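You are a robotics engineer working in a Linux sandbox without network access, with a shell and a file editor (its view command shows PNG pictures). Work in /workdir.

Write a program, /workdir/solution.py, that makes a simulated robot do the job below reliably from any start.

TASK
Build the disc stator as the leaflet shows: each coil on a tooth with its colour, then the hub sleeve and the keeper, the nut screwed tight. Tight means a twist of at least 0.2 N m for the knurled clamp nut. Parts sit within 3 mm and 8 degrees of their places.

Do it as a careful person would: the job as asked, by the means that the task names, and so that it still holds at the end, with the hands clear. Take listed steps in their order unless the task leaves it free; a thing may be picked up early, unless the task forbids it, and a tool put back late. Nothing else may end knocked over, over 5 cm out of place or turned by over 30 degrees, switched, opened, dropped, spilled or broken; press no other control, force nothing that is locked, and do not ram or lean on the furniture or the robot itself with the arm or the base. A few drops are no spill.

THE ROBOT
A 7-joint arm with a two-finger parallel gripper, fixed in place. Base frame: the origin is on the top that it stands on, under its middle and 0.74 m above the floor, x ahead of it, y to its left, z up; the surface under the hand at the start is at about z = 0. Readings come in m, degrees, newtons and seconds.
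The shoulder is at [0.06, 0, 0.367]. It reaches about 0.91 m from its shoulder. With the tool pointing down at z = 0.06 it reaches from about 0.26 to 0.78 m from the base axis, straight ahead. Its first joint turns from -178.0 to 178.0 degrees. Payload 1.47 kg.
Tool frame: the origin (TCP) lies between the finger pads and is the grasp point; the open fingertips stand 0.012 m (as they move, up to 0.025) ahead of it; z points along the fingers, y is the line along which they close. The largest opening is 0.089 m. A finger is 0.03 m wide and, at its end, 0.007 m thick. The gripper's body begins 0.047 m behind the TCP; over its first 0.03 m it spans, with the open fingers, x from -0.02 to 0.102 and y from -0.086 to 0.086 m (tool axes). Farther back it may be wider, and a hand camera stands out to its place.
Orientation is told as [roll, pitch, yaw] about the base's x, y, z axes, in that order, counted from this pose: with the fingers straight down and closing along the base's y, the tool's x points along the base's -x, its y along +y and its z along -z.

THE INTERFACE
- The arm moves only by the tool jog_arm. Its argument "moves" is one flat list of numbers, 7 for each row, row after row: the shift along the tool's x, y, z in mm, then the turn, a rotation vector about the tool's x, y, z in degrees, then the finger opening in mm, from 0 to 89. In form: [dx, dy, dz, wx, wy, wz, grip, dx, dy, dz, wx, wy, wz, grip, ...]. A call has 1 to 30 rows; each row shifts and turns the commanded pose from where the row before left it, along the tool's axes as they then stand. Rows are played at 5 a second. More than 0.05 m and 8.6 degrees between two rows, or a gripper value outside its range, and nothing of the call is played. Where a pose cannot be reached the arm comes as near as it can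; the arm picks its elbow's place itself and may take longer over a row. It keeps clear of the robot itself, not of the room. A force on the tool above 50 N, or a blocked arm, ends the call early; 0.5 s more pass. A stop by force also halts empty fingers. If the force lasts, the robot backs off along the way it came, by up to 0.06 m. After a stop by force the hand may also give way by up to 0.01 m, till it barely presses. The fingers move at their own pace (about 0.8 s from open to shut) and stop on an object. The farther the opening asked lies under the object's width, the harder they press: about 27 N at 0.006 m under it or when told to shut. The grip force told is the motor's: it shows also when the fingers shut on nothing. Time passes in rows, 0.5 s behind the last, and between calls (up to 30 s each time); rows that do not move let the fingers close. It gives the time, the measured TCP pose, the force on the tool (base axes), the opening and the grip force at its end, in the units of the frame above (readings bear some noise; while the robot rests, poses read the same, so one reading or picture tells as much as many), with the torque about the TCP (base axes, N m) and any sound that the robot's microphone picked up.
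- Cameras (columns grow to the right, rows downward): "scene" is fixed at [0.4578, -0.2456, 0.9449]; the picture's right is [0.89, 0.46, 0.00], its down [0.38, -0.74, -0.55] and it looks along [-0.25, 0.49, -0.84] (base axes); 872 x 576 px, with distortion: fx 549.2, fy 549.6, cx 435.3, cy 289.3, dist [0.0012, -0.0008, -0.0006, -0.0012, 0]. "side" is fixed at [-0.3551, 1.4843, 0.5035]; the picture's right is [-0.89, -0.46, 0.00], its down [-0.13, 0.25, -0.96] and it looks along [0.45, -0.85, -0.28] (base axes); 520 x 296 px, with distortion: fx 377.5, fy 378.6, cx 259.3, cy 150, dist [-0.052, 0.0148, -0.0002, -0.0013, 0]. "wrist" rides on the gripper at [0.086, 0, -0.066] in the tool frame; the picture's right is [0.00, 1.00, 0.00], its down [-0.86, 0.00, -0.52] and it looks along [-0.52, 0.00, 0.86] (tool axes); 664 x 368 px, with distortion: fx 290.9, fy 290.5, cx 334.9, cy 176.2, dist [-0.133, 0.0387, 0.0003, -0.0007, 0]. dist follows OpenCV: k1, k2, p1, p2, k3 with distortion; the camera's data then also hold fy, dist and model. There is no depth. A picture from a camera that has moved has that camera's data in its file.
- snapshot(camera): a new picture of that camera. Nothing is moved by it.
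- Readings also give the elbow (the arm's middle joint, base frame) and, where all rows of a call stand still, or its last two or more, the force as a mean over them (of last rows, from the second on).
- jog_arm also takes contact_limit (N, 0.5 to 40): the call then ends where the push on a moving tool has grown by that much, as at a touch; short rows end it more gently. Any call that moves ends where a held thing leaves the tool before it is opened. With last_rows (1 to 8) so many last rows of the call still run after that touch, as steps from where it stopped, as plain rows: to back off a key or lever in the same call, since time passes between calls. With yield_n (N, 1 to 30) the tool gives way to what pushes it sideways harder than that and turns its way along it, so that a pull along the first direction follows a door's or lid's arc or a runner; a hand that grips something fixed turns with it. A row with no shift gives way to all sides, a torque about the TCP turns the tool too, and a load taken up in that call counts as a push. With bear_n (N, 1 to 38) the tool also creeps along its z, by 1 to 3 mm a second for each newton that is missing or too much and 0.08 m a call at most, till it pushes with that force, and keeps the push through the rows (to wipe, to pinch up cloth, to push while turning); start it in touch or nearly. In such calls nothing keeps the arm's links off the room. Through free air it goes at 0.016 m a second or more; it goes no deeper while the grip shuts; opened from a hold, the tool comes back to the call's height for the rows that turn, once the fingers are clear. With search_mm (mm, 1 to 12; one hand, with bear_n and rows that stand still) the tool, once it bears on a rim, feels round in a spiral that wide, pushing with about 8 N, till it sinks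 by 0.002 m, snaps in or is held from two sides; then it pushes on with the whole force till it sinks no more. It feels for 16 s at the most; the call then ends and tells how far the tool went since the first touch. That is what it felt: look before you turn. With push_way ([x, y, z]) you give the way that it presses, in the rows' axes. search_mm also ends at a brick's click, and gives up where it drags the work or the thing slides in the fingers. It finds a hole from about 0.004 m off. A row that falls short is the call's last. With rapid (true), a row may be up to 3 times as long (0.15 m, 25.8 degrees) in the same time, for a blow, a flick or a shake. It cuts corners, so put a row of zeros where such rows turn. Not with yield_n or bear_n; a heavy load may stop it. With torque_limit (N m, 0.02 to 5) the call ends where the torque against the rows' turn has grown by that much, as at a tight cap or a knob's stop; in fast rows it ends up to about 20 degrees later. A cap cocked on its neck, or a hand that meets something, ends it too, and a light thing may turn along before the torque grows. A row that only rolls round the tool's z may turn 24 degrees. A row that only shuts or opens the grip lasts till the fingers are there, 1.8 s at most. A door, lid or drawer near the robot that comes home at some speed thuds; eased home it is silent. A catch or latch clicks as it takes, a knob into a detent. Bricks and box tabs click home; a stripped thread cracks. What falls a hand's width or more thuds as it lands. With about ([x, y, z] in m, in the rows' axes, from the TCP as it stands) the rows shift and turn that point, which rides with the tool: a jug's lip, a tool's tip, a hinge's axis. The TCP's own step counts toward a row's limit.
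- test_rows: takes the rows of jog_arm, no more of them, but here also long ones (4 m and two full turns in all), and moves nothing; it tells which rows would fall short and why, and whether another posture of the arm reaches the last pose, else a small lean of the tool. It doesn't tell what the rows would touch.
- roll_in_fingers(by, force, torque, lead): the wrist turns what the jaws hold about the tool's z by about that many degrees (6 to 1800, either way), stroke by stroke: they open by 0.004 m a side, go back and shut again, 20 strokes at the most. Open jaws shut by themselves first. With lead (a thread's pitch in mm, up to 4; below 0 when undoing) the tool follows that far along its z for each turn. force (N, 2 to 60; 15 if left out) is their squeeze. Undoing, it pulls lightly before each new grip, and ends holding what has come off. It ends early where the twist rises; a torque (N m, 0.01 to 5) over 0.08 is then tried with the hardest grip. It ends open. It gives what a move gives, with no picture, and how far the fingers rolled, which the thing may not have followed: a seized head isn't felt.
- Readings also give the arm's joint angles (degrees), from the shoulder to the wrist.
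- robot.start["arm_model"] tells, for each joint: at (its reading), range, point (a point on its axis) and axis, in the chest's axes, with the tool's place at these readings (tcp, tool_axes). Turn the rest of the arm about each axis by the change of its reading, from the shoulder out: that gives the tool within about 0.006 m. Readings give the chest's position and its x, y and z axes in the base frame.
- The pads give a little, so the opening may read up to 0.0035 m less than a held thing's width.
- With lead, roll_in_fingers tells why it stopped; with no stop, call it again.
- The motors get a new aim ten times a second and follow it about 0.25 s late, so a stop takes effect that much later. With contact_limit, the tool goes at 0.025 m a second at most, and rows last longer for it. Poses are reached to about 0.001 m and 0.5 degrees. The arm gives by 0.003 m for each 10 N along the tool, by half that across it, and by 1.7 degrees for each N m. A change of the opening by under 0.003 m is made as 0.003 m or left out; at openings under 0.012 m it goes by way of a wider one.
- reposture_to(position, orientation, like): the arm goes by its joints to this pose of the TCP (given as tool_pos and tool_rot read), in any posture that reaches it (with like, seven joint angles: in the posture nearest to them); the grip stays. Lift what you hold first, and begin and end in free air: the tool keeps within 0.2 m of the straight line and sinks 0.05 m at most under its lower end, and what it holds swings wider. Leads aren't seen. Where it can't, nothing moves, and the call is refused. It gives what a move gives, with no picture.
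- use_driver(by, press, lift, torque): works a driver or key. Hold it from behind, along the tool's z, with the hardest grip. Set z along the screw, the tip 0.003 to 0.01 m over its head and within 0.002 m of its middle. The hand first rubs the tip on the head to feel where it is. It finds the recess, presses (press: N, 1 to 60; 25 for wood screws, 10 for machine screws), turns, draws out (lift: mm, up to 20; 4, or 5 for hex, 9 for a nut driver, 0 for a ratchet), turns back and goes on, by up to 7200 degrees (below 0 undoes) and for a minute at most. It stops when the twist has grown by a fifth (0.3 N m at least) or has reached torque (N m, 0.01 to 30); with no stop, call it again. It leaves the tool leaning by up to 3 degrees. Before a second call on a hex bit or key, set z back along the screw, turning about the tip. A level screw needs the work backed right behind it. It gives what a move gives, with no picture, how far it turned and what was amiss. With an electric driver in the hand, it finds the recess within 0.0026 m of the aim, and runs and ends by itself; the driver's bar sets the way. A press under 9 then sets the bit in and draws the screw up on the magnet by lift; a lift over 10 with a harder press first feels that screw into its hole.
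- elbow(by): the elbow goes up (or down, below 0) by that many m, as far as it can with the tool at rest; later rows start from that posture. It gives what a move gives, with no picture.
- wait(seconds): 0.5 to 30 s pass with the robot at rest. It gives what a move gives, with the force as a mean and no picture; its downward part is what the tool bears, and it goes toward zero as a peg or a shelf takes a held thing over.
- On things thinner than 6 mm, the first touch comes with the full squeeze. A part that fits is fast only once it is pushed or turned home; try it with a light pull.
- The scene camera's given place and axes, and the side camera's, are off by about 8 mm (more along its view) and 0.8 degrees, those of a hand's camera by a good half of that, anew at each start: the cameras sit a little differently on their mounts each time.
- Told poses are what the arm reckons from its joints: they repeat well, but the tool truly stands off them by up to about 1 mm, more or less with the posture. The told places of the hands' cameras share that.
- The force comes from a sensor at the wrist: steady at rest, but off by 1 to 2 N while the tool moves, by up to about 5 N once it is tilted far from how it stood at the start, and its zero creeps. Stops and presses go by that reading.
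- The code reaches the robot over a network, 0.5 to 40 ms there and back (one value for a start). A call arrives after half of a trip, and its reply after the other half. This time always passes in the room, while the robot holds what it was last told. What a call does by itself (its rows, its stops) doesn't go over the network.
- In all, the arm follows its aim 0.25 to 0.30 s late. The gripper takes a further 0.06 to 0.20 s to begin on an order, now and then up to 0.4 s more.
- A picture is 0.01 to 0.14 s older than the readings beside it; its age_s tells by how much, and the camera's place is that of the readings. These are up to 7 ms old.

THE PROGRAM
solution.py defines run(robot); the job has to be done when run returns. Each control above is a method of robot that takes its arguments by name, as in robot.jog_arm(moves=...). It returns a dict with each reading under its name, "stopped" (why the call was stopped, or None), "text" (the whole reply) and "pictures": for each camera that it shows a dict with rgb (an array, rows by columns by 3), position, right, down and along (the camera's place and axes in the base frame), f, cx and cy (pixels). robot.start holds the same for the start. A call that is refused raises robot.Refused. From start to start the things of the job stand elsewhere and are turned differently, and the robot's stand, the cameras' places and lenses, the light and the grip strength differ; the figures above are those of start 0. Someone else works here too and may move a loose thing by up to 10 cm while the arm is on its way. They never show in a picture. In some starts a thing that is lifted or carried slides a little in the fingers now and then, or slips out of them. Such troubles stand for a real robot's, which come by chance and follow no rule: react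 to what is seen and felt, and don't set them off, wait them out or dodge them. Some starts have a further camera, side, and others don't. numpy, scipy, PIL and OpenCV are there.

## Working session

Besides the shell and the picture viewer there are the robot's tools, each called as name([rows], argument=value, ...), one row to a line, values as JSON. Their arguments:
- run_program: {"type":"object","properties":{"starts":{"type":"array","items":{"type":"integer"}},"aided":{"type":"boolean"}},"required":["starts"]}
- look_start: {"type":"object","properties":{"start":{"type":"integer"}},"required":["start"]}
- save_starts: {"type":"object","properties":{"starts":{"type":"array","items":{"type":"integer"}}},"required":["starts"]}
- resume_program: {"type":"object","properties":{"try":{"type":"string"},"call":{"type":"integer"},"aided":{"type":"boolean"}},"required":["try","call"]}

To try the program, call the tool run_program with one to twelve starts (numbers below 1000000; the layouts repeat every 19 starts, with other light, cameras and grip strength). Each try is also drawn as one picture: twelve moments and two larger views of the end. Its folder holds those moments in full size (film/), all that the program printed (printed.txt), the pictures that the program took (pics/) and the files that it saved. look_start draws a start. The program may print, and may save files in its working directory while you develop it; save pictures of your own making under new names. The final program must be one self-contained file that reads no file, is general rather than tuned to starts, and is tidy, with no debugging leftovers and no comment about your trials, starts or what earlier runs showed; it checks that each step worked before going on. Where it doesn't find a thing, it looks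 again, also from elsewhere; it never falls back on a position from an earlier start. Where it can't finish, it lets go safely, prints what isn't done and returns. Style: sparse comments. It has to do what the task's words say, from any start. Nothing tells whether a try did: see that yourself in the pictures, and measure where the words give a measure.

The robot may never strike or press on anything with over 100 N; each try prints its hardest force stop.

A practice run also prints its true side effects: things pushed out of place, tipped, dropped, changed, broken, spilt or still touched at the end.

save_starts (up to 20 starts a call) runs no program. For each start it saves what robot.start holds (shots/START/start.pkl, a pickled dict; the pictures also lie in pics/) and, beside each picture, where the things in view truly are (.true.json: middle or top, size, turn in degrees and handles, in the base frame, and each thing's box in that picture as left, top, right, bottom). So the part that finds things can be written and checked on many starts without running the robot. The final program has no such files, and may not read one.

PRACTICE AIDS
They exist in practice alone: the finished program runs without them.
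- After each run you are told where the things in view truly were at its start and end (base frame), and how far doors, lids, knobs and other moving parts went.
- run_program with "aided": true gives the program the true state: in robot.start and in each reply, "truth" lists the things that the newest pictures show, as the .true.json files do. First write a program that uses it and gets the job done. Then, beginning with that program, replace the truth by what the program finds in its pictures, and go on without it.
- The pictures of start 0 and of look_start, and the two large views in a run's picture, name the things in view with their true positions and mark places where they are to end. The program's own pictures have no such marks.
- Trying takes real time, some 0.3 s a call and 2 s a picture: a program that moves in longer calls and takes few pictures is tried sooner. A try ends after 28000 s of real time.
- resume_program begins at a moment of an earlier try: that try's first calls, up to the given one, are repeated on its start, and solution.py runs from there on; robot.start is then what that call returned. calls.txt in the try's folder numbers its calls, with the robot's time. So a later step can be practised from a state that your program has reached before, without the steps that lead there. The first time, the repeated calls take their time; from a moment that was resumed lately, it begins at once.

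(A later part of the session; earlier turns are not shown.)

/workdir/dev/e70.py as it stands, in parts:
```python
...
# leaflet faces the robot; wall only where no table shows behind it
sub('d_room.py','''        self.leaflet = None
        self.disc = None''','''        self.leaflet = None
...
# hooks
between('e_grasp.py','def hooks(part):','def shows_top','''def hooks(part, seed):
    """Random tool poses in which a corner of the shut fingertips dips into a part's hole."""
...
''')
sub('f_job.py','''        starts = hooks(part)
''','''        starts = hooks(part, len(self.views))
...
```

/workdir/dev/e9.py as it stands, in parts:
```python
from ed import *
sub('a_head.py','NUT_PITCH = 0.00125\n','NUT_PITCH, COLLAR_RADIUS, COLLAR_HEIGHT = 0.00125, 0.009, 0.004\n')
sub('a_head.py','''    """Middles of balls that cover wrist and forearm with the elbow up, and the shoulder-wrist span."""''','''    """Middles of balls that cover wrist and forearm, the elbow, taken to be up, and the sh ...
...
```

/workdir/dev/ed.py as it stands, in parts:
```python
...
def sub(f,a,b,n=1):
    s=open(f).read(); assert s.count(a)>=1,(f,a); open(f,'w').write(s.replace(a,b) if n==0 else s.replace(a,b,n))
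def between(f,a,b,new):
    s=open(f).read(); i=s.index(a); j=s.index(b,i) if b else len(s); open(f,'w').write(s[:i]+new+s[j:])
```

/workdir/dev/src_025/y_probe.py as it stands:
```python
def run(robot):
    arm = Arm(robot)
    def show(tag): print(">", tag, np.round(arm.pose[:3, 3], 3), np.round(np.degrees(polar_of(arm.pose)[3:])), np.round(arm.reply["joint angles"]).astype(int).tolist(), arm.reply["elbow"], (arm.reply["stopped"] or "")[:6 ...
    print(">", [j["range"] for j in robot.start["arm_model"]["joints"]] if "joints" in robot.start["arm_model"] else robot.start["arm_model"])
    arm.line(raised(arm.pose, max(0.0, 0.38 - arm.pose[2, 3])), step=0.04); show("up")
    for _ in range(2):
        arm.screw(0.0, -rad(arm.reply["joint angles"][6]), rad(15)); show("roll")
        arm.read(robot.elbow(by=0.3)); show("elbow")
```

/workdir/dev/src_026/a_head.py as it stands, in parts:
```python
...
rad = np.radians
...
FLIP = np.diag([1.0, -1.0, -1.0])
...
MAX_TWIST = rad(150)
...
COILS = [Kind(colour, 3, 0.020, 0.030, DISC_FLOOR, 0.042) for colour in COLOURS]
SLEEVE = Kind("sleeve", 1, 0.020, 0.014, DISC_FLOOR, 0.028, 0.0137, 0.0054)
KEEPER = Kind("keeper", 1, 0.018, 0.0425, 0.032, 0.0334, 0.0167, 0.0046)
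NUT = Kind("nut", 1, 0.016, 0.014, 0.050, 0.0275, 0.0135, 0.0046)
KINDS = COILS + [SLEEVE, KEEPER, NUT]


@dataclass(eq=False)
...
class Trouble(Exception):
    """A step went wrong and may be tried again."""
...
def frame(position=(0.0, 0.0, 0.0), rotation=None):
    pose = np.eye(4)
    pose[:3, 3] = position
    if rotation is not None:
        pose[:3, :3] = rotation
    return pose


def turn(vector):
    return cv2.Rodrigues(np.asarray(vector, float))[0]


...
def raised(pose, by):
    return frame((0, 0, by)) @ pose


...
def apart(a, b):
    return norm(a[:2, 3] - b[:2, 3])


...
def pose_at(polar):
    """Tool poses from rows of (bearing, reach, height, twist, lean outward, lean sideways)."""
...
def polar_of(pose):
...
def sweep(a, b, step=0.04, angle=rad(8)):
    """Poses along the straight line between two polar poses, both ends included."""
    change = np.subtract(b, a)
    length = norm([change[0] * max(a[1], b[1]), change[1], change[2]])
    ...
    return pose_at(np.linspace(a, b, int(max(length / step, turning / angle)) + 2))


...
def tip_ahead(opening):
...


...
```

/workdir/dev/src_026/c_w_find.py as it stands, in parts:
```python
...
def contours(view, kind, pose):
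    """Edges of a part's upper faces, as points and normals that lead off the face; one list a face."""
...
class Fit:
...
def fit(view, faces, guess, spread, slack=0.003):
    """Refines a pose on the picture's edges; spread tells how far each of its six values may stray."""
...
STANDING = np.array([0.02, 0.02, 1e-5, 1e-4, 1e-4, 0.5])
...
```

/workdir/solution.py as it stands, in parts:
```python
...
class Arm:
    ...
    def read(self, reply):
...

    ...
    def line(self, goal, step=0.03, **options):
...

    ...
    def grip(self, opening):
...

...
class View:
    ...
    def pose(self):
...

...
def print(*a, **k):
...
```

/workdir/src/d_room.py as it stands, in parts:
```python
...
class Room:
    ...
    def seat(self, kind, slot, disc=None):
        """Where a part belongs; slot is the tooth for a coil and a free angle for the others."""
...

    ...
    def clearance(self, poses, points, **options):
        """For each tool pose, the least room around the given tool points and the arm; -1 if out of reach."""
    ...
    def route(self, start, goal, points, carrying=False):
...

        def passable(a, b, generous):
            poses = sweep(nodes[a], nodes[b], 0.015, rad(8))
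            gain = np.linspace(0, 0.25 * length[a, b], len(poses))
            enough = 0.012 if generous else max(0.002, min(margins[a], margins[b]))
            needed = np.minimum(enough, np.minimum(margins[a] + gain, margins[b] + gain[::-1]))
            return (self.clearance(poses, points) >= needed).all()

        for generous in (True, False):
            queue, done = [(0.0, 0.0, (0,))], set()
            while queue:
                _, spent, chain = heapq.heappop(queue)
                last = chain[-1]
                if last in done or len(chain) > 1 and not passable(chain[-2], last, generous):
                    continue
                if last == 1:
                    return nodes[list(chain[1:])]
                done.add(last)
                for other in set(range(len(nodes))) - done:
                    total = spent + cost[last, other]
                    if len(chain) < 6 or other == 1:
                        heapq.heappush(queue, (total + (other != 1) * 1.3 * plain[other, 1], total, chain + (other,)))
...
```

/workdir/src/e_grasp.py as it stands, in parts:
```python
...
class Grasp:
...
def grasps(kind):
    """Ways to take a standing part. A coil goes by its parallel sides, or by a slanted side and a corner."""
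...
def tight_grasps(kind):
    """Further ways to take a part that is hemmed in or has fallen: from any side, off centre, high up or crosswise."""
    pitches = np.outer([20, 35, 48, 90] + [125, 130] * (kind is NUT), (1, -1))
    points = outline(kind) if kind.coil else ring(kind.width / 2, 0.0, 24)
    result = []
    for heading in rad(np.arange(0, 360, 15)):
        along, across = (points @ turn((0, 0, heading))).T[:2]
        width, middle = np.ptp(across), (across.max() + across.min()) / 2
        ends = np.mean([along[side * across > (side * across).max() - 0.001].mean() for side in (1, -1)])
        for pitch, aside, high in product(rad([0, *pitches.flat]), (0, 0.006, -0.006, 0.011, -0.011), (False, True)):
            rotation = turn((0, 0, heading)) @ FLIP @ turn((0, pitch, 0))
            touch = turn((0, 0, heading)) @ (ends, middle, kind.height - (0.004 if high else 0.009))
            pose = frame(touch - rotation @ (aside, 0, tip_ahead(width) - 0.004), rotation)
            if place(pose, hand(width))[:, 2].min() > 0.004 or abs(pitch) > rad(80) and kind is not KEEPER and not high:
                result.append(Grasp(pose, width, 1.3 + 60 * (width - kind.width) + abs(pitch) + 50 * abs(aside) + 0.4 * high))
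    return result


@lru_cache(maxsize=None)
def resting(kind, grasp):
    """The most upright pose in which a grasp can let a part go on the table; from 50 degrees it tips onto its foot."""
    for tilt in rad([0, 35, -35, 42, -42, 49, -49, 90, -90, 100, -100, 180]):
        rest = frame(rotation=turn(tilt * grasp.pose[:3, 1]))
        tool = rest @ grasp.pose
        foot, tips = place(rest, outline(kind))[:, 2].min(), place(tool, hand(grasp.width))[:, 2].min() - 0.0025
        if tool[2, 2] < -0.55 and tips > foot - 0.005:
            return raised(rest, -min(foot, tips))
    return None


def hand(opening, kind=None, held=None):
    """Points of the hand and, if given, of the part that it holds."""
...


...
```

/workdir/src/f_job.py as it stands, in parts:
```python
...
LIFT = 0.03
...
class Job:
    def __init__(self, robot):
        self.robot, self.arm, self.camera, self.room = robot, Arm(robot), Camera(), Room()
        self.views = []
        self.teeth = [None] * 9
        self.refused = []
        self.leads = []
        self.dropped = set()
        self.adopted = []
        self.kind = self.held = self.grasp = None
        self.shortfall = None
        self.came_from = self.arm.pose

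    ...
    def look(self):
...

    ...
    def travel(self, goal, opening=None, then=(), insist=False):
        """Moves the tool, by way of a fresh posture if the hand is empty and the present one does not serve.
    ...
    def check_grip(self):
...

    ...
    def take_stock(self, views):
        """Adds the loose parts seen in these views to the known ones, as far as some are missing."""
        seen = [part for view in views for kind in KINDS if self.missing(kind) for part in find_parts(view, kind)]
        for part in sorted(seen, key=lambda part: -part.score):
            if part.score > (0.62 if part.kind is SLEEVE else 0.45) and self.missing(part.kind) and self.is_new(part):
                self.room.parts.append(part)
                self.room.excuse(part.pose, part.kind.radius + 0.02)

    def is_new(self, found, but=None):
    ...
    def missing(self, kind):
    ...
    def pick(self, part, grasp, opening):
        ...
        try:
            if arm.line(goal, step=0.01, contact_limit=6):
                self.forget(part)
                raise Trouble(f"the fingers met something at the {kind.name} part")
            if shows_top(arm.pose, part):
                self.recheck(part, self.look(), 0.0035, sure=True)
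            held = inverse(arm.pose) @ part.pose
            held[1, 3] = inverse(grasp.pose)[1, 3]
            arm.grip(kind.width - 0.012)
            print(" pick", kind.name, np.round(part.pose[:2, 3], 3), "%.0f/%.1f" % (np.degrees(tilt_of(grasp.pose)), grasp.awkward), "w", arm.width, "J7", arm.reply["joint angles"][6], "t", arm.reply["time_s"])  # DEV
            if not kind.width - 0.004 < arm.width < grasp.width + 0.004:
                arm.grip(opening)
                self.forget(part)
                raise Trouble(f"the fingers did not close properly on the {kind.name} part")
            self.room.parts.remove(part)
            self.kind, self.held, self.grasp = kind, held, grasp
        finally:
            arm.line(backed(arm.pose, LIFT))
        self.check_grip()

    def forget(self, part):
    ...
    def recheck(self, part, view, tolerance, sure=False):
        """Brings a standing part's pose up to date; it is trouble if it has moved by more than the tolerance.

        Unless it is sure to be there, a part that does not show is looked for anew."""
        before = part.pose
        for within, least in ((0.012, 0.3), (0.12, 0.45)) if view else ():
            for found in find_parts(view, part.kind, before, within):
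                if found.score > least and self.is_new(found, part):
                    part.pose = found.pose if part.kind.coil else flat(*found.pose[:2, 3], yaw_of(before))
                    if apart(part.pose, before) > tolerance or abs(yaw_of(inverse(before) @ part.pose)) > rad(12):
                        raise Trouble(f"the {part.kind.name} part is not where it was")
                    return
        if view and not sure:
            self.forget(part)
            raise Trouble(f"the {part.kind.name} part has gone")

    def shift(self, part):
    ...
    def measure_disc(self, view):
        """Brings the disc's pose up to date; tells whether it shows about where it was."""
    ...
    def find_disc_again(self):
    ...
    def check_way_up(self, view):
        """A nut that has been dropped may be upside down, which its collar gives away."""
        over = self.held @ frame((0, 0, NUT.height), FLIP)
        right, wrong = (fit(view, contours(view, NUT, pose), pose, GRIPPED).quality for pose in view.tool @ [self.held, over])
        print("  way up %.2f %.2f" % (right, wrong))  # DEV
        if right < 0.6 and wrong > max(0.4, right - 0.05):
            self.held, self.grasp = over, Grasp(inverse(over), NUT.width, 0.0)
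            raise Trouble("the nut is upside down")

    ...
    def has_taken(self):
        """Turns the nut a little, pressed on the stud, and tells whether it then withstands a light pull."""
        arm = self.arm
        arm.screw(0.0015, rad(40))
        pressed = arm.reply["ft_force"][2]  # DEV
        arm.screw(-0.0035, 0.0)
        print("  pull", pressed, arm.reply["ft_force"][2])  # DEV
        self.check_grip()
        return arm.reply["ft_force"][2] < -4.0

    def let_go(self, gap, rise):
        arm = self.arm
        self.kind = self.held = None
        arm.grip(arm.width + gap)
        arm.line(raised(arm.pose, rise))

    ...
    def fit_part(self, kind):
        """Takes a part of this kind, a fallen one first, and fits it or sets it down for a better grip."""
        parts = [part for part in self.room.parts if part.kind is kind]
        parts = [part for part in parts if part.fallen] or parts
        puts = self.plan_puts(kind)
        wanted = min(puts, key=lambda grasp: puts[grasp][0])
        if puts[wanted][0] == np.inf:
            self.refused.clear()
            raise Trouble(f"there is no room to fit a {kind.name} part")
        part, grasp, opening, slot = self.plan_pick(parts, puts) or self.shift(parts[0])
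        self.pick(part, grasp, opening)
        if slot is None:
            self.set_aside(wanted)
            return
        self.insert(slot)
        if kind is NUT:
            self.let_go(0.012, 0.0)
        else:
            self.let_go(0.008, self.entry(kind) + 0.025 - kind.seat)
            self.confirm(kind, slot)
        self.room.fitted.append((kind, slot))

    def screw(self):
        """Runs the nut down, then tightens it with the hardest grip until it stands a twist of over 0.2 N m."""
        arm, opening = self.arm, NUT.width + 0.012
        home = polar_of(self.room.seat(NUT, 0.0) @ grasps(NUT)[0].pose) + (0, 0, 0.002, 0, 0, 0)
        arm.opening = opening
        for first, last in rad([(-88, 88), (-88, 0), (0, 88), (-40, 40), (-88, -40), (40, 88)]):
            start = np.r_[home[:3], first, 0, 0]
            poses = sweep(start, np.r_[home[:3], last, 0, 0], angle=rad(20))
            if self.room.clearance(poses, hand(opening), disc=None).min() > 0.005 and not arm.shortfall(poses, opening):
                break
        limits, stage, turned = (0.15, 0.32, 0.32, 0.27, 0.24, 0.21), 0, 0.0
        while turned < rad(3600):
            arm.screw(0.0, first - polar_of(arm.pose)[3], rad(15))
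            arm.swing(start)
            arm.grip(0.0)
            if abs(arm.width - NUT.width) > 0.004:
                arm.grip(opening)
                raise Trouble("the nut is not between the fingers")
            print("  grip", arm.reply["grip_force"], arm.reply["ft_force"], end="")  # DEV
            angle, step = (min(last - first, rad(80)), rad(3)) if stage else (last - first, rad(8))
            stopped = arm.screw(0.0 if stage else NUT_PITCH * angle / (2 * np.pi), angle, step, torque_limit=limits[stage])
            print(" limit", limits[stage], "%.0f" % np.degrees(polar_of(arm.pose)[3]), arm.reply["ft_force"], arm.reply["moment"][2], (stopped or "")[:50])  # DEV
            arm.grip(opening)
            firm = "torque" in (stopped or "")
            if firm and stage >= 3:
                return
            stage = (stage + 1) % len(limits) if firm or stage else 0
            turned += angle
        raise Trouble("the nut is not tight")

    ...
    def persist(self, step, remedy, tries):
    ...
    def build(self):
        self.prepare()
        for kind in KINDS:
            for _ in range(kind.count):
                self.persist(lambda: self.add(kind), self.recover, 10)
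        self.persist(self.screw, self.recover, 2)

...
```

```bash
cd /workdir/src; cat c_view.py c_w_find.py c_x_fallen.py
```

```text
# ---------------------------------------------------------------- pictures

def chroma(rgb):
    logs = np.log(rgb + 4.0)
    return logs[..., ::2] - logs[..., 1:2]


class Camera:
    """What is known about the wrist camera: the error of its mount and the table's colour in it."""

    def __init__(self):
        self.error = np.eye(4)
        self.table = None

    def learn_table(self, rgb):
        pixels = cv2.resize(rgb[:220], None, fx=0.2, fy=0.2, interpolation=cv2.INTER_AREA).reshape(-1, 3)
        pixels = pixels[pixels[:, 1] > 0.55 * np.percentile(pixels[:, 1], 75)]
        tints = chroma(pixels)
        near = norm(tints[:, None] - tints[None, ::10], axis=2) < 0.025
        common = near.sum(0) > 0.3 * near.sum(0).max()
        greenest = np.argmin(np.where(common, tints[::10].sum(1), np.inf))
        self.table = np.median(pixels[norm(tints - tints[::10][greenest], axis=1) < 0.06], axis=0)


class View:
    def __init__(self, camera, picture, tool, opening):
        self.camera, self.tool = camera, tool
        self.rgb = np.asarray(picture["rgb"], np.float32)
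        self.told = frame(picture["position"], np.array([picture["right"], picture["down"], picture["along"]]).T)
        self.focal = np.array([picture["f"], picture.get("fy", picture["f"])])
        self.centre = np.array([picture["cx"], picture["cy"]])
        self.dist = picture.get("dist", (0.0,) * 5)
        self.hidden = [place(tool, np.array([(x, side * y, z) for z, half, inner, outer in block
                                             for x in (-half, half) for y in (inner, outer)]))
                       for side in (1, -1) for block in finger_blocks(opening)[:3]]
        if camera.table is None:
            camera.learn_table(self.rgb)

    @property
    def pose(self):
        return self.told @ self.camera.error

    def project(self, points, pose=None):
        pose = self.pose if pose is None else pose
        local = (points - pose[:3, 3]) @ pose[:3, :3]
        depth = np.maximum(local[..., 2], 0.005)
        x, y = np.clip(local[..., 0] / depth, -4, 4), np.clip(local[..., 1] / depth, -4, 4)
        k1, k2, p1, p2, k3 = self.dist
        r2 = x * x + y * y
        gain = 1 + r2 * (k1 + r2 * (k2 + r2 * k3))
        bent = np.stack([x * gain + 2 * p1 * x * y + p2 * (r2 + 2 * x * x),
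                         y * gain + 2 * p2 * x * y + p1 * (r2 + 2 * y * y)], -1)
        return np.where(local[..., 2:] > 0.005, bent * self.focal + self.centre, -1000.0)

    def rays(self, step):
        """The lines of sight through a grid of pixels this many apart."""
        pixels = np.mgrid[step / 2:self.rgb.shape[1]:step, step / 2:self.rgb.shape[0]:step].T
        bent = ((pixels - self.centre) / self.focal).reshape(-1, 1, 2)
        plain = cv2.undistortPoints(bent, np.eye(3), np.array(self.dist, float)).reshape(pixels.shape)
        return np.dstack([plain, np.ones(pixels.shape[:2])]) @ self.pose[:3, :3].T

    def clear(self):
        """1 where neither the fingers nor what they hold is in the way."""
        mask = np.ones(self.rgb.shape[:2], np.float32)
        for points in self.hidden:
            cv2.fillConvexPoly(mask, cv2.convexHull(np.round(self.project(points)).astype(np.int32)), 0.0)
        return mask

    @staticmethod
    def sample(image, pixels):
        spots = pixels.astype(np.float32).reshape(len(pixels), -1, 2)
        values = cv2.remap(image, spots, None, cv2.INTER_LINEAR)
        return values.reshape(pixels.shape[:-1] + image.shape[2:])

    def tint(self, rgb):
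        return chroma(rgb) - chroma(self.camera.table)

    def bare(self):
        """1 where the picture shows bare table or floor."""
        red, blue = np.moveaxis(self.tint(cv2.GaussianBlur(self.rgb, (0, 0), 1.5)), -1, 0)
        mask = (red + blue < 0.11) & (red - blue < 0.12) & (blue - red < 0.3)
        return cv2.morphologyEx(mask * self.clear(), cv2.MORPH_OPEN, np.ones((5, 5), np.uint8))

    def strength(self, name, rgb):
        """How much of the named thing's look each pixel has."""
        r, g, b = np.moveaxis(rgb / (self.camera.table * np.float32([1.13, 1, 1.13])), -1, 0)
        if name == "red":
            value = r - g - 1.2 * abs(g - b)
        elif name in ("yellow", "nut"):
            value = g - b - 0.7 * abs(r - g) - 0.04 * g
        elif name == "blue":
            value = 1.5 * (b - np.maximum(r, g))
        elif name == "sleeve":
            value = np.minimum(8 * ((r + b) / 2 - 0.885 * g), g) - 3 * np.maximum(abs(r - b) - 0.06 * g, 0)
        elif name == "keeper":
            value = np.minimum(1 - g, 5 * ((r + b) / (2 * g + 0.01) - 0.885))
        else:
            value = np.minimum(np.maximum.reduce([self.strength(colour, rgb) for colour in COLOURS]), 0.4)
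        return np.maximum(value, 0)

    def area(self, z):
        """Corners of the part of the plane at this height that the picture shows well."""
        spots = np.moveaxis(np.mgrid[-1:1:0.02, -1:1:0.02], 0, -1).reshape(-1, 2) * 1.5 * (self.pose[2, 3] - z)
        spots += self.pose[:2, 3]
        pixels = self.project(np.c_[spots, np.full(len(spots), z)])
        spots = spots[((pixels > 0) & (pixels < self.rgb.shape[1::-1])).all(1)]
        return spots.min(0), spots.max(0)


# ---------------------------------------------------------------- finding and measuring things

def circle(radius, z, count, outward=1):
    return ring(radius, z, count), ring(outward, 0.0, count)


def contours(view, kind, pose):
    """Edges of a part's upper faces, as points and normals that lead off the face; one list a face."""
    if kind.coil:
        inner, outward = coil_edge(0.0, kind.height, 10)
        return [[coil_edge(COIL_RIM, kind.height, 10, 0.0), (inner, -outward)]]
    if kind is NUT and pose[2, 2] < 0:
        return [[circle(kind.face, COLLAR_HEIGHT, 40)], [circle(COLLAR_RADIUS, 0.0, 20), circle(kind.bore, 0.0, 20, -1)]]
    top, outward = circle(kind.face, kind.height, 40)
    bore = circle(kind.bore, kind.height, 20, -1)
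    if kind is not KEEPER:
        return [[(top, outward), bore]]
    eye = (inverse(pose) @ view.pose)[:3, 3] * (1, 1, 0)
    facing = outward @ eye / norm(eye)
    flange = outward * kind.radius + np.outer(facing < 0, (0, 0, 0.003))
    return [[bore], [(flange[facing < 0.6], outward[facing < 0.6])]]


DOTS = np.c_[DOT_CIRCLE * np.cos(TOOTH_ANGLES), DOT_CIRCLE * np.sin(TOOTH_ANGLES), np.full(9, TOOTH_TOP)]


def dot_contours(teeth):
    points, normals = circle(DOT_RADIUS, 0.0, 16)
    return [[(points + DOTS[tooth], normals)] for tooth in teeth]


@lru_cache(maxsize=None)
def stencils(kind, cell):
    """Top views of a part's upper face, or with no kind of the disc's dots, for a range of yaws."""
    half = int((kind.radius + 0.008 if kind else DISC_RADIUS) / cell)
    fine = (np.moveaxis(np.indices((6 * half + 3,) * 2), 0, -1) - 3 * half - 1) * cell / 3
    yaws = range(0, 40, 4) if kind is None else range(0, 360, 12) if kind.coil else [0]
    result = []
    for yaw in rad(yaws):
        spots = fine @ turn((0, 0, yaw))[:2, :2]
        radial = norm(spots, axis=2)
        if kind is None:
            angle = (np.arctan2(spots[..., 1], spots[..., 0]) + rad(20)) % rad(40) - rad(20)
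            spots = radial[..., None] * np.dstack([np.cos(angle), np.sin(angle)])
            dots = norm(spots - (DOT_CIRCLE, 0), axis=2) < DOT_RADIUS
            stencil = 1.5 * dots - 0.5 * (beyond_hole(spots - (TOOTH_CIRCLE, 0)) < 0)
        elif kind.coil:
            stencil = (beyond_hole(spots) > 0) & (beyond_hole(spots) < COIL_RIM) & (radial < kind.radius - 0.001)
        else:
            stencil = (radial < kind.radius) & (radial > kind.bore * (kind is not KEEPER))
        result.append((yaw, cv2.resize(stencil.astype(np.float32), (2 * half + 1,) * 2, interpolation=cv2.INTER_AREA)))
    return result


def match(view, kind, near=None, within=0.0, base=0.0, least=0.5, most=6):
    """Poses at which the picture looks like that part (or the disc) standing at height base."""
    z = base + (TOOTH_TOP if kind is None else 0.003 if kind is KEEPER else kind.height)
    cell = 0.001 if view.pose[2, 3] < 0.25 and kind not in (None, KEEPER) else 0.002
    shapes = stencils(kind, cell)
    half = len(shapes[0][1]) // 2
    low, high = view.area(z) if near is None else (near[:2, 3] - within, near[:2, 3] + within)
    low, high = low - (half + 1) * cell, high + (half + 1) * cell
    spots = np.moveaxis(np.mgrid[low[0]:high[0]:cell, low[1]:high[1]:cell, z:z + 1][..., 0], 0, -1)
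    image = view.strength(kind.name if kind else "dots", cv2.GaussianBlur(view.rgb, (0, 0), 0.8)) * view.clear()
    image = view.sample(image.astype(np.float32), view.project(spots))
    image += np.random.default_rng(0).normal(0, 0.02, image.shape).astype(np.float32)
    scores = np.array([cv2.matchTemplate(image, stencil, cv2.TM_CCOEFF_NORMED) for _, stencil in shapes])
    best, found = scores.max(0), []
    while len(found) < most and best.max() > least:
        i, j = np.unravel_index(best.argmax(), best.shape)
        found.append((best[i, j], flat(*spots[i + half, j + half, :2], shapes[scores[:, i, j].argmax()][0], base)))
        cv2.circle(best, (int(j), int(i)), int(half * 0.9), 0.0, -1)
    return found


def trace(view, faces, pose, reach):
    """Looks along each edge point's normal for where the colour of its face ends."""
    steps = np.arange(-reach - 3, reach + 3.01, 0.25)
    clear, found = view.clear(), []
    for face in faces:
        points, normals = (np.vstack(arrays) for arrays in zip(*face))
        pixels = view.project(place(pose, points))
        along = view.project(place(pose, points + 1e-4 * np.cross((0, 0, 1), normals))) - pixels
        along /= np.maximum(norm(along, axis=1, keepdims=True), 1e-9)
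        inside = view.project(place(pose, points - 0.0025 * normals))
        across = along[:, ::-1] * (1, -1)
        across *= np.sign((across * (pixels - inside)).sum(1, keepdims=True))
        shown = view.sample(clear, inside) > 0.5
        shown &= ((pixels > reach + 3) & (pixels < np.array(clear.shape[::-1]) - reach - 4)).all(1)
        if shown.sum() < 6:
            continue
        lines = pixels[:, None] + steps[:, None] * across[:, None]
        profile = np.mean([view.sample(view.rgb, lines + shift * along[:, None]) for shift in (-1, 0, 1)], axis=0)
        colours = view.sample(view.rgb, inside)
        colour = np.median(colours[shown], axis=0) if reach > 3 else median_filter(colours, (3, 1))[:, None]
        unlike = norm(gaussian_filter1d(profile, 2.0, axis=1) - colour, axis=2)
        rise = unlike[:, 16:-8] - unlike[:, 8:-16]
        before, after = unlike[:, 2:-22], unlike[:, 22:-2]
        peak = np.zeros(rise.shape, bool)
        peak[:, 1:-1] = (rise[:, 1:-1] >= rise[:, :-2]) & (rise[:, 1:-1] > rise[:, 2:])
        merit = peak * rise * np.exp(-(2 * before / (after + 1)) ** 2)
        pick = merit.argmax(1)
        weight = np.clip(merit.max(1) / 15 - 0.15, 0, 1)
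        found.append([array[shown] for array in (points, pixels + steps[12:-12][pick, None] * across, across, weight)])
    return [np.concatenate(arrays) for arrays in zip(*found)]


@dataclass
class Fit:
    pose: np.ndarray
    quality: float = 0.0
    edges: list = None


def misfit(view, edges, pose, camera_pose=None):
    points, pixels, across, _ = edges
    return ((view.project(place(pose, points), camera_pose) - pixels) * across).sum(1)


def fit(view, faces, guess, spread, slack=0.003):
    """Refines a pose on the picture's edges; spread tells how far each of its six values may stray."""
    six, edges, quality = np.zeros(6), None, 0.0
    widest = max(4.0, slack * view.focal[0] / norm(view.pose[:3, 3] - guess[:3, 3]))
    for reach in [*np.round(np.geomspace(widest, 2, 3 + int(widest / 5))), 2]:
        edges = trace(view, faces, guess @ nudge(six), reach)
        if not edges:
            return Fit(guess)
        for _ in range(4):
            error = misfit(view, edges, guess @ nudge(six))
            slopes = np.array([misfit(view, edges, guess @ nudge(six + step)) - error for step in 1e-5 * np.eye(6)]) / 1e-5
            weight = edges[3] / (1 + (error / (0.3 * reach)) ** 2) ** 2
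            six -= np.linalg.solve((slopes * weight) @ slopes.T + np.diag(spread ** -2.0),
                                   (slopes * weight) @ error + six * spread ** -2.0)
        agree = (abs(misfit(view, edges, guess @ nudge(six))) < 1.0) & (edges[3] > 0.1)
        quality = agree.sum() / max(len(agree), 0.7 * sum(len(points) for face in faces for points, _ in face))
    return Fit(guess @ nudge(six), quality, edges)


STANDING = np.array([0.02, 0.02, 1e-5, 1e-4, 1e-4, 0.5])
LOOSE = np.array([0.02, 0.02, 0.005, 0.02, 0.02, 0.5])


def bare_around(view, bare, kind, pose):
    """The share of a line round the part's silhouette that shows bare table."""
    pixels = view.project(place(pose, outline(kind)))
    hull = cv2.convexHull(pixels.astype(np.float32))[:, 0]
    line = np.vstack([np.linspace(a, b, int(norm(b - a)) + 2) for a, b in zip(hull, np.roll(hull, 1, 0))])
    away = line - pixels.mean(0)
    line += away * (0.15 + 5 / norm(away, axis=1, keepdims=True))
    return view.sample(bare, line).sum() / max(view.sample(view.clear(), line).sum(), 0.6 * len(line))


def find_parts(view, kind, near=None, within=0.0):
    """Parts of one kind that stand on the table in this picture, best first."""
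    bare, parts = view.bare(), []
    for likeness, pose in match(view, kind, near, within):
        around = bare_around(view, bare, kind, pose)
        if around > 0.3:
            result = fit(view, contours(view, kind, pose), pose, STANDING)
            parts.append(Part(kind, result.pose, likeness * result.quality * min(1.0, 0.4 + around)))
    return sorted(parts, key=lambda part: -part.score)


def dot_colours(view, disc):
    """For each tooth, how strongly its dot shows each colour; zeros where it is hidden."""
    pixels = view.project(place(disc, (DOTS[:, None] + ring(0.003, 0.0, 8)).reshape(-1, 3)))
    rgb, clear = view.sample(view.rgb, pixels), view.sample(view.clear(), pixels)
    return np.array([np.percentile((view.strength(name, rgb) * clear).reshape(9, 8), 20, axis=1) for name in COLOURS]).T


def fit_disc(view, guess, spread):
    teeth = np.flatnonzero(dot_colours(view, guess).max(1) > 0.1)
    return fit(view, dot_contours(teeth), guess, spread) if len(teeth) >= 3 else Fit(guess)


def find_disc(view, near=None, within=0.0):
    """The best fit of the disc in this picture, its yaw known up to a tooth."""
    fits = [Fit(np.eye(4))]
    for _, pose in match(view, None, near, within, least=0.15, most=3):
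        result = fit_disc(view, pose, LOOSE)
        if result.edges:
            result.quality *= len(result.edges[0]) / 144
            fits.append(result)
    return max(fits, key=lambda result: result.quality)


# ---------------------------------------------------------------- parts that have fallen anyhow

HUES = {"red": (-3, 15), "copper": (-37, 16), "yellow": (-73, 15), "nut": (-77, 17), "blue": (114, 28)}
MISLEADS = {"red": ("red", "copper"), "yellow": ("yellow", "nut", "copper"), "blue": ("blue", "copper"),
            "sleeve": ("sleeve",), "keeper": ("keeper",), "nut": ("nut", "yellow")}


@lru_cache(maxsize=None)
def skin(kind):
    """A part's surface about its middle: for each look, points and their normals scaled by area."""
    half, up = kind.height / 2, np.array([0.0, 0.0, 1.0])

    def face(points, area):
        return points, np.tile(np.sign(points[0, 2]) * up * area / len(points), (len(points), 1))

    def wall(points, normals, area):
        return points, normals * area / len(points)

    def rim(radius, z):
        points, outward = circle(radius, z, 24)
        return wall(points, outward + np.sign(z) * up, 2.6)

    if kind.coil:
        patches = {kind.name: [face(coil_edge(COIL_RIM / 2, z, 6, 0.0)[0], 7.0) for z in (half, -half)],
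                   "copper": [wall(*coil_edge(COIL_WALL, z, 5, 0.0), 8.0) for z in (0.005, -0.005)]}
    else:
        ends = {SLEEVE: [(half, kind.face), (-half, kind.face)], KEEPER: [(half, kind.face)],
                NUT: [(half, kind.face), (-half, COLLAR_RADIUS)]}[kind]
        patches = {kind.name: [face(ring(radius - inset, z, 12), 190 * radius) for z, radius in ends
                               for inset in (0.002, radius - 0.0075)]
                   + [wall(*circle(kind.face, z, 16), 8.0) for z in (half - 0.003, 0.006 - half)],
                   "bore": [face(ring(kind.bore / 2, z, 4), 1.5) for z, _ in ends],
                   "edge": [face(ring(kind.bore, z, 16), 2.0) for z, _ in ends] + [rim(radius, z) for z, radius in ends]}
    if kind is NUT:
        patches["nut"] += [wall(*circle(COLLAR_RADIUS, 0.001 - half, 16), 4.0)]
        patches["edge"] += [rim(kind.face, COLLAR_HEIGHT - half)]
    if kind is KEEPER:
        patches["keeper"] += [face(ring(radius, 0.003 - half, 20), -12.0) for radius in (0.027, 0.039)]
        patches["edge"] += [face(ring(kind.radius, 0.002 - half, 40), -30.0)]
    return {look: [np.vstack(arrays) for arrays in zip(*parts)] for look, parts in patches.items()}


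def odds(view, look):
    """For each pixel, from -1 to 1, whether it has this look."""
    rgb = cv2.GaussianBlur(view.rgb, (0, 0), 0.8)
    red, blue = np.moveaxis(view.tint(rgb) - np.float32([0.13, 0.12]), -1, 0)
    vivid, light = np.hypot(red, blue), np.log((rgb[..., 1] + 4) / view.camera.table[1])
    if look in HUES:
        hue, width = rad(HUES[look])
        value = np.minimum(2.5 - 2.5 * abs(wrap(np.arctan2(blue, red) - hue)) / width, (vivid - 0.17) / 0.08)
    elif look == "sleeve":
        value = np.minimum((0.09 - vivid) / 0.03, (light + 0.25) / 0.15)
    elif look == "keeper":
        value = np.minimum((0.10 - vivid) / 0.03, (-0.3 - light) / 0.15)
    elif look == "bore":
        value = (-0.6 - light) / 0.2
    else:
        slopes = np.gradient(cv2.GaussianBlur(np.log(rgb + 4), (0, 0), 1.2), axis=(0, 1))
        value = np.tanh(norm(slopes, axis=(0, 3)) / 0.08) * 2 - 1
    return (np.clip(value, -1, 1) * view.clear()).astype(np.float32)


class Evidence:
    """What several pictures tell about where a part lies."""

    def __init__(self, views, kind, room):
        self.kind, self.room, self.images = kind, room, {}
        for view in views:
            sight = room.open_sight(view)
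            images = self.images[view] = {look: odds(view, look) * sight for look in skin(kind)}
            for looks, points in room.lookalikes():
                pixels, mask = view.project(points), np.ones(view.rgb.shape[:2], np.float32)
                if pixels.min() > -999:
                    cv2.fillConvexPoly(mask, cv2.convexHull(pixels.astype(np.int32)), 0.0)
                for look in set(looks) & set(images):
                    np.minimum(images[look], mask, out=images[look])

    def agreement(self, views, middles):
        """For each pose of the part's middle, how much of its surface looks right, and how much is in view."""
        right, shown = np.zeros(len(middles)), np.full(len(middles), 1e-6)
        for view in views:
            for look, (points, normals) in skin(self.kind).items():
                rays = place(middles, points)
                values = view.sample(self.images[view][look], view.project(rays))
                rays = view.pose[:3, 3] - rays
                rays /= norm(rays, axis=2, keepdims=True)
                turned = normals @ np.swapaxes(middles[:, :3, :3], 1, 2)
                facing = np.maximum((turned * rays).sum(2), 0)
                if look in ("sleeve", "nut"):  # metal hides its colour where it mirrors what is below
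                    facing *= 2 * facing * turned[..., 2] / (normals ** 2).sum(1) > rays[..., 2] + 0.1
                right, shown = right + (facing * values).sum(1), shown + facing.sum(1)
        return right, shown

    def spots(self, near, within):
        """The likeliest places for the part's middle: some over the disc, some over the table."""
        spots = np.moveaxis(np.mgrid[-within:within:0.004, -within:within:0.004, 0.01:0.07:0.01], 0, -1) + (*near, 0)
        votes, voters = 0.0, 1.0
        for view, images in self.images.items():
            image = np.maximum(np.maximum(images[self.kind.name], images.get("copper", 0)), 0)
            blur = 0.35 * self.kind.radius * view.focal[0] / view.pose[2, 3]
            shares = view.sample(np.dstack([cv2.GaussianBlur(image, (0, 0), blur), view.clear()]), view.project(spots))
            votes, voters = votes + np.sqrt(shares[..., 0]), voters + shares[..., 1]
        votes *= self.room.tabletop()[self.room.index(spots)] * (norm(spots, axis=3) < 0.88) / voters
        found, over_disc = [], norm(spots[..., :2] - self.room.disc[:2, 3], axis=3) < DISC_RADIUS
        for share in (votes * over_disc, votes * ~over_disc):
            for _ in range(3):
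                if share.max() > 0.1:
                    found.append(spots[np.unravel_index(share.argmax(), share.shape)])
                    share[norm(spots[..., :2] - found[-1][:2], axis=3) < self.kind.radius + 0.02] = 0
        return found

    def best(self, spot, seed=0):
        """The part that best explains the pictures near this spot, found by breeding poses."""
        random, kind = np.random.default_rng(seed), self.kind
        views = [view for view in self.images if view.sample(view.clear(), view.project(spot[None]))[0] > 0.5]
        middles = np.tile(frame(spot), (4000, 1, 1))
        middles[:, :3, :3] = Rotation.random(len(middles), random_state=seed).as_matrix()
        for size in np.geomspace(1.0, 0.04, 16):
            fresh = slice(0 if size == 1 else 60, None)
            count = len(middles[fresh])
            middles[fresh, :3, 3] += random.normal(0, 0.007 * size, (count, 3))
            middles[fresh, :3, :3] @= Rotation.from_rotvec(random.normal(0, 0.4 * size, (count, 3))).as_matrix()
            right, shown = self.agreement(views, middles)
            body = place(middles, outline(kind) - (0, 0, kind.height / 2)).reshape(-1, 3)
            sunk = -np.minimum(body[:, 2], self.room.stator_distance(body)).reshape(len(middles), -1).min(1)
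            unlikely = 250 * np.maximum(sunk - 0.001, 0) + (kind is KEEPER) * np.maximum(0.6 - middles[:, 2, 2], 0) * 5
            order = np.argsort(unlikely - right / (shown + 1400 * kind.radius * len(views)))
            middles = np.tile(middles[order[:60]], (10, 1, 1))
        middle = middles[0] if middles[0, 2, 2] > 0 or kind in (KEEPER, NUT) else middles[0] @ frame(rotation=FLIP)
        return Part(kind, middle @ frame((0, 0, -kind.height / 2)), right[order[0]] / shown[order[0]], fallen=True)
```

```bash
cd /workdir/dev; cp -r ../src src_028; cat > e71.py <<'EOF'
from ed import *
# 1 route
between('d_room.py','        def passable(a, b, generous):','            queue, done =','''        def passable(a, b, wanted):
            poses = sweep(nodes[a], nodes[b], 0.015, rad(8))
            gain = np.linspace(0, 0.25 * length[a, b], len(poses))
            enough = max(wanted, min(margins[a], margins[b]))
            needed = np.minimum(enough, np.minimum(margins[a] + gain, margins[b] + gain[::-1]))
            return (self.clearance(poses, points) >= needed).all()

        for wanted in (0.012, 0.002, -1.0):
''')
sub('d_room.py','not passable(chain[-2], last, generous)','not passable(chain[-2], last, wanted)')
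# 2 has_taken
between('f_job.py','''        arm.screw(-0.0035, 0.0)
''','    def let_go(','''        for _ in range(2):
            arm.screw(-0.003, 0.0)
            print("  pull", pressed, arm.reply["ft_force"][2])  # DEV
            self.check_grip()
            if arm.reply["ft_force"][2] < -3.0:
                return True
        return False

''')
# 3 screw
sub('f_job.py','''            self.let_go(0.012, 0.0)
''','''            self.let_go(0.012, LIFT)
''')
between('f_job.py','    def screw(self):','        limits, stage, turned','''    def straddle_nut(self, opening):
        """Puts the open fingers round the nut; returns that polar pose and how far the hand can turn on from it."""
        def at(twist):
            return np.r_[polar_of(raised(self.room.seat(NUT, 0.0), 0.002) @ grasps(NUT)[0].pose)[:3], twist, 0, 0]

        def approach():
            for half, middle in product(rad([88, 44, 24]), rad([0, 44, -44, 88, -88, 120, -120])):
                poses = sweep(at(middle - half), at(middle + half), angle=rad(20))
                if (abs(middle) + half < MAX_TWIST and self.room.clearance(poses, hand(opening), disc=None).min() > 0.005
                        and self.travel(raised(poses[0], LIFT), opening, poses)):
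                    return middle - half, 2 * half
            raise Trouble("there is no room to turn the nut")

        twist, stroke = approach()
        if not self.measure_disc(self.look()):
            self.find_disc_again()
            twist, stroke = approach()
            self.measure_disc(self.look())
        goal = pose_at(at(twist))[0]
        self.arm.line(raised(goal, LIFT - 0.005))
        if self.arm.line(goal, step=0.01, contact_limit=6):
            self.arm.line(raised(goal, LIFT))
            raise Trouble("the fingers met something at the nut")
        return at(twist), stroke

    def screw(self):
        """Runs the nut down, then tightens it with the hardest grip until it stands a twist of over 0.2 N m."""
        arm, opening = self.arm, NUT.width + 0.012
        start, stroke = self.straddle_nut(opening)
''')
sub('f_job.py','arm.screw(0.0, first - polar_of(arm.pose)[3], rad(15))','arm.screw(0.0, start[3] - polar_of(arm.pose)[3], rad(15))')
sub('f_job.py','(min(last - first, rad(80)), rad(3)) if stage else (last - first, rad(8))','(min(stroke, rad(80)), rad(3)) if stage else (stroke, rad(8))')
sub('f_job.py','''                arm.grip(opening)
                raise Trouble("the nut is not between the fingers")''','''                arm.grip(opening)
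                arm.line(raised(arm.pose, LIFT))
                raise Trouble("the nut is not between the fingers")''')
sub('f_job.py','self.persist(self.screw, self.recover, 2)','self.persist(self.screw, self.recover, 3)')
# 4 has gone
sub('a_head.py','''KINDS = COILS + [SLEEVE, KEEPER, NUT]
''','''KINDS = COILS + [SLEEVE, KEEPER, NUT]
NUT_OVER = np.array([[1.0, 0, 0, 0], [0, -1, 0, 0], [0, 0, -1, NUT.height], [0, 0, 0, 1]])
''')
sub('c_w_find.py','''            result = fit(view, contours(view, kind, pose), pose, STANDING)
''','''            result = fit(view, contours(view, kind, pose), pose, STANDING)
            if kind is NUT and near is not None:
                over = fit(view, contours(view, kind, pose @ NUT_OVER), pose @ NUT_OVER, STANDING)
                result = Fit(over.pose @ NUT_OVER, over.quality) if over.quality > result.quality + 0.1 else result
''')
sub('f_job.py','over = self.held @ frame((0, 0, NUT.height), FLIP)','over = self.held @ NUT_OVER')
sub('f_job.py','''        self.adopted = []
''','''        self.adopted = []
        self.disproved = []
''')
sub('f_job.py','''            if part.score > (0.62 if part.kind is SLEEVE else 0.45) and self.missing(part.kind) and self.is_new(part):
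''','''            doubts = sum(apart(part.pose, pose) < 0.012 for pose in self.disproved)
            least = (0.62 if part.kind is SLEEVE else 0.45) + 0.25 * doubts
            if part.score > least and self.missing(part.kind) and self.is_new(part):
''')
sub('f_job.py','''        if view and not sure:
            self.forget(part)
''','''        if view and not sure:
            self.forget(part)
            self.disproved.append(before)
''')
# 5 face grasps
sub('e_grasp.py','''0.4 * high))
    return result
''','''0.4 * high))
        for side, aside in product((1, -1), (0, 0.008, -0.008)) if kind in (SLEEVE, NUT) else ():
            rotation = turn((0, 0, heading)) @ turn((side * np.pi / 2, 0, 0))
            position = (0, 0, kind.height / 2) - rotation @ (aside, 0, tip_ahead(kind.height) - 0.005)
            result.append(Grasp(frame(position, rotation), kind.height, 3.0 + 50 * abs(aside)))
    return result
''')
between('e_grasp.py','    for tilt in rad([0, 35, -35','        tool = rest @ grasp.pose','''    tilts = [turn(tilt * grasp.pose[:3, 1]) for tilt in rad([0, 35, -35, 42, -42, 49, -49, 90, -90, 100, -100, 180])]
    for rotation in tilts if grasp.width >= kind.width else [FLIP @ grasp.pose[:3, :3].T]:
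        rest = frame(rotation=rotation)
''')
sub('f_job.py','''            arm.grip(kind.width - 0.012)
''','''            least = min(kind.width, grasp.width)
            arm.grip(least - 0.012)
''')
sub('f_job.py','if not kind.width - 0.004 < arm.width < grasp.width + 0.004:','if not least - 0.004 < arm.width < grasp.width + 0.004:')
EOF
PYTHONPATH=. python3 e71.py; ./build.sh y_drop.py; cd /workdir; python3 - <<'EOF'
import numpy as np, importlib.util
src=open('solution.py').read().split('\n\n_rng = ')[0]
g={'__name__':'x'}; exec(src,g)
for k in g['KINDS']:
    t=g['tight_grasps'](k)
    print(k.name,len(t),sum(x.width<k.width for x in t), min(x.width for x in t), [np.round(g['resting'](k,x),3) for x in t if x.width<k.width-0.003][:1])
EOF
```

```text
2023 ../solution.py
red 1032 0 0.042 []
yellow 1032 0 0.042 []
blue 1032 0 0.042 []
sleeve 1176 316 0.02 [array([[ 1.   ,  0.   ,  0.   ,  0.   ],
       [ 0.   , -0.   , -1.   ,  0.   ],
       [ 0.   ,  1.   , -0.   ,  0.014],
       [ 0.   ,  0.   ,  0.   ,  1.   ]])]
keeper 528 0 0.0334 []
nut 1152 480 0.016 [array([[ 1.   ,  0.   ,  0.   ,  0.   ],
       [ 0.   , -0.   , -1.   ,  0.   ],
       [ 0.   ,  1.   , -0.   ,  0.014],
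       [ 0.   ,  0.   ,  0.   ,  1.   ]])]
```

```bash
cd /workdir/dev; cat > e72.py <<'EOF'
from ed import *
sub('e_grasp.py','tilts if grasp.width >= kind.width else','tilts if abs(grasp.pose[2, 1]) < 0.5 else')
EOF
PYTHONPATH=. python3 e72.py; ./build.sh y_drop.py; cd /workdir; python3 - <<'EOF'
import numpy as np, importlib.util
src=open('solution.py').read().split('\n\n_rng = ')[0]
g={'__name__':'x'}; exec(src,g)
for k in g['KINDS']:
    t=g['tight_grasps'](k)
    print(k.name,len(t),sum(abs(x.pose[2,1])>=0.5 for x in t))
EOF
ls runs | tail -12
```

```text
2023 ../solution.py
red 1032 0
yellow 1032 0
blue 1032 0
sleeve 1176 144
keeper 528 0
nut 1152 144
026_start166
026_start167
027_start166
028_start1020
028_start1021
028_start1022
028_start1023
028_start1024
028_start161
028_start163
028_start185
028_start204
```

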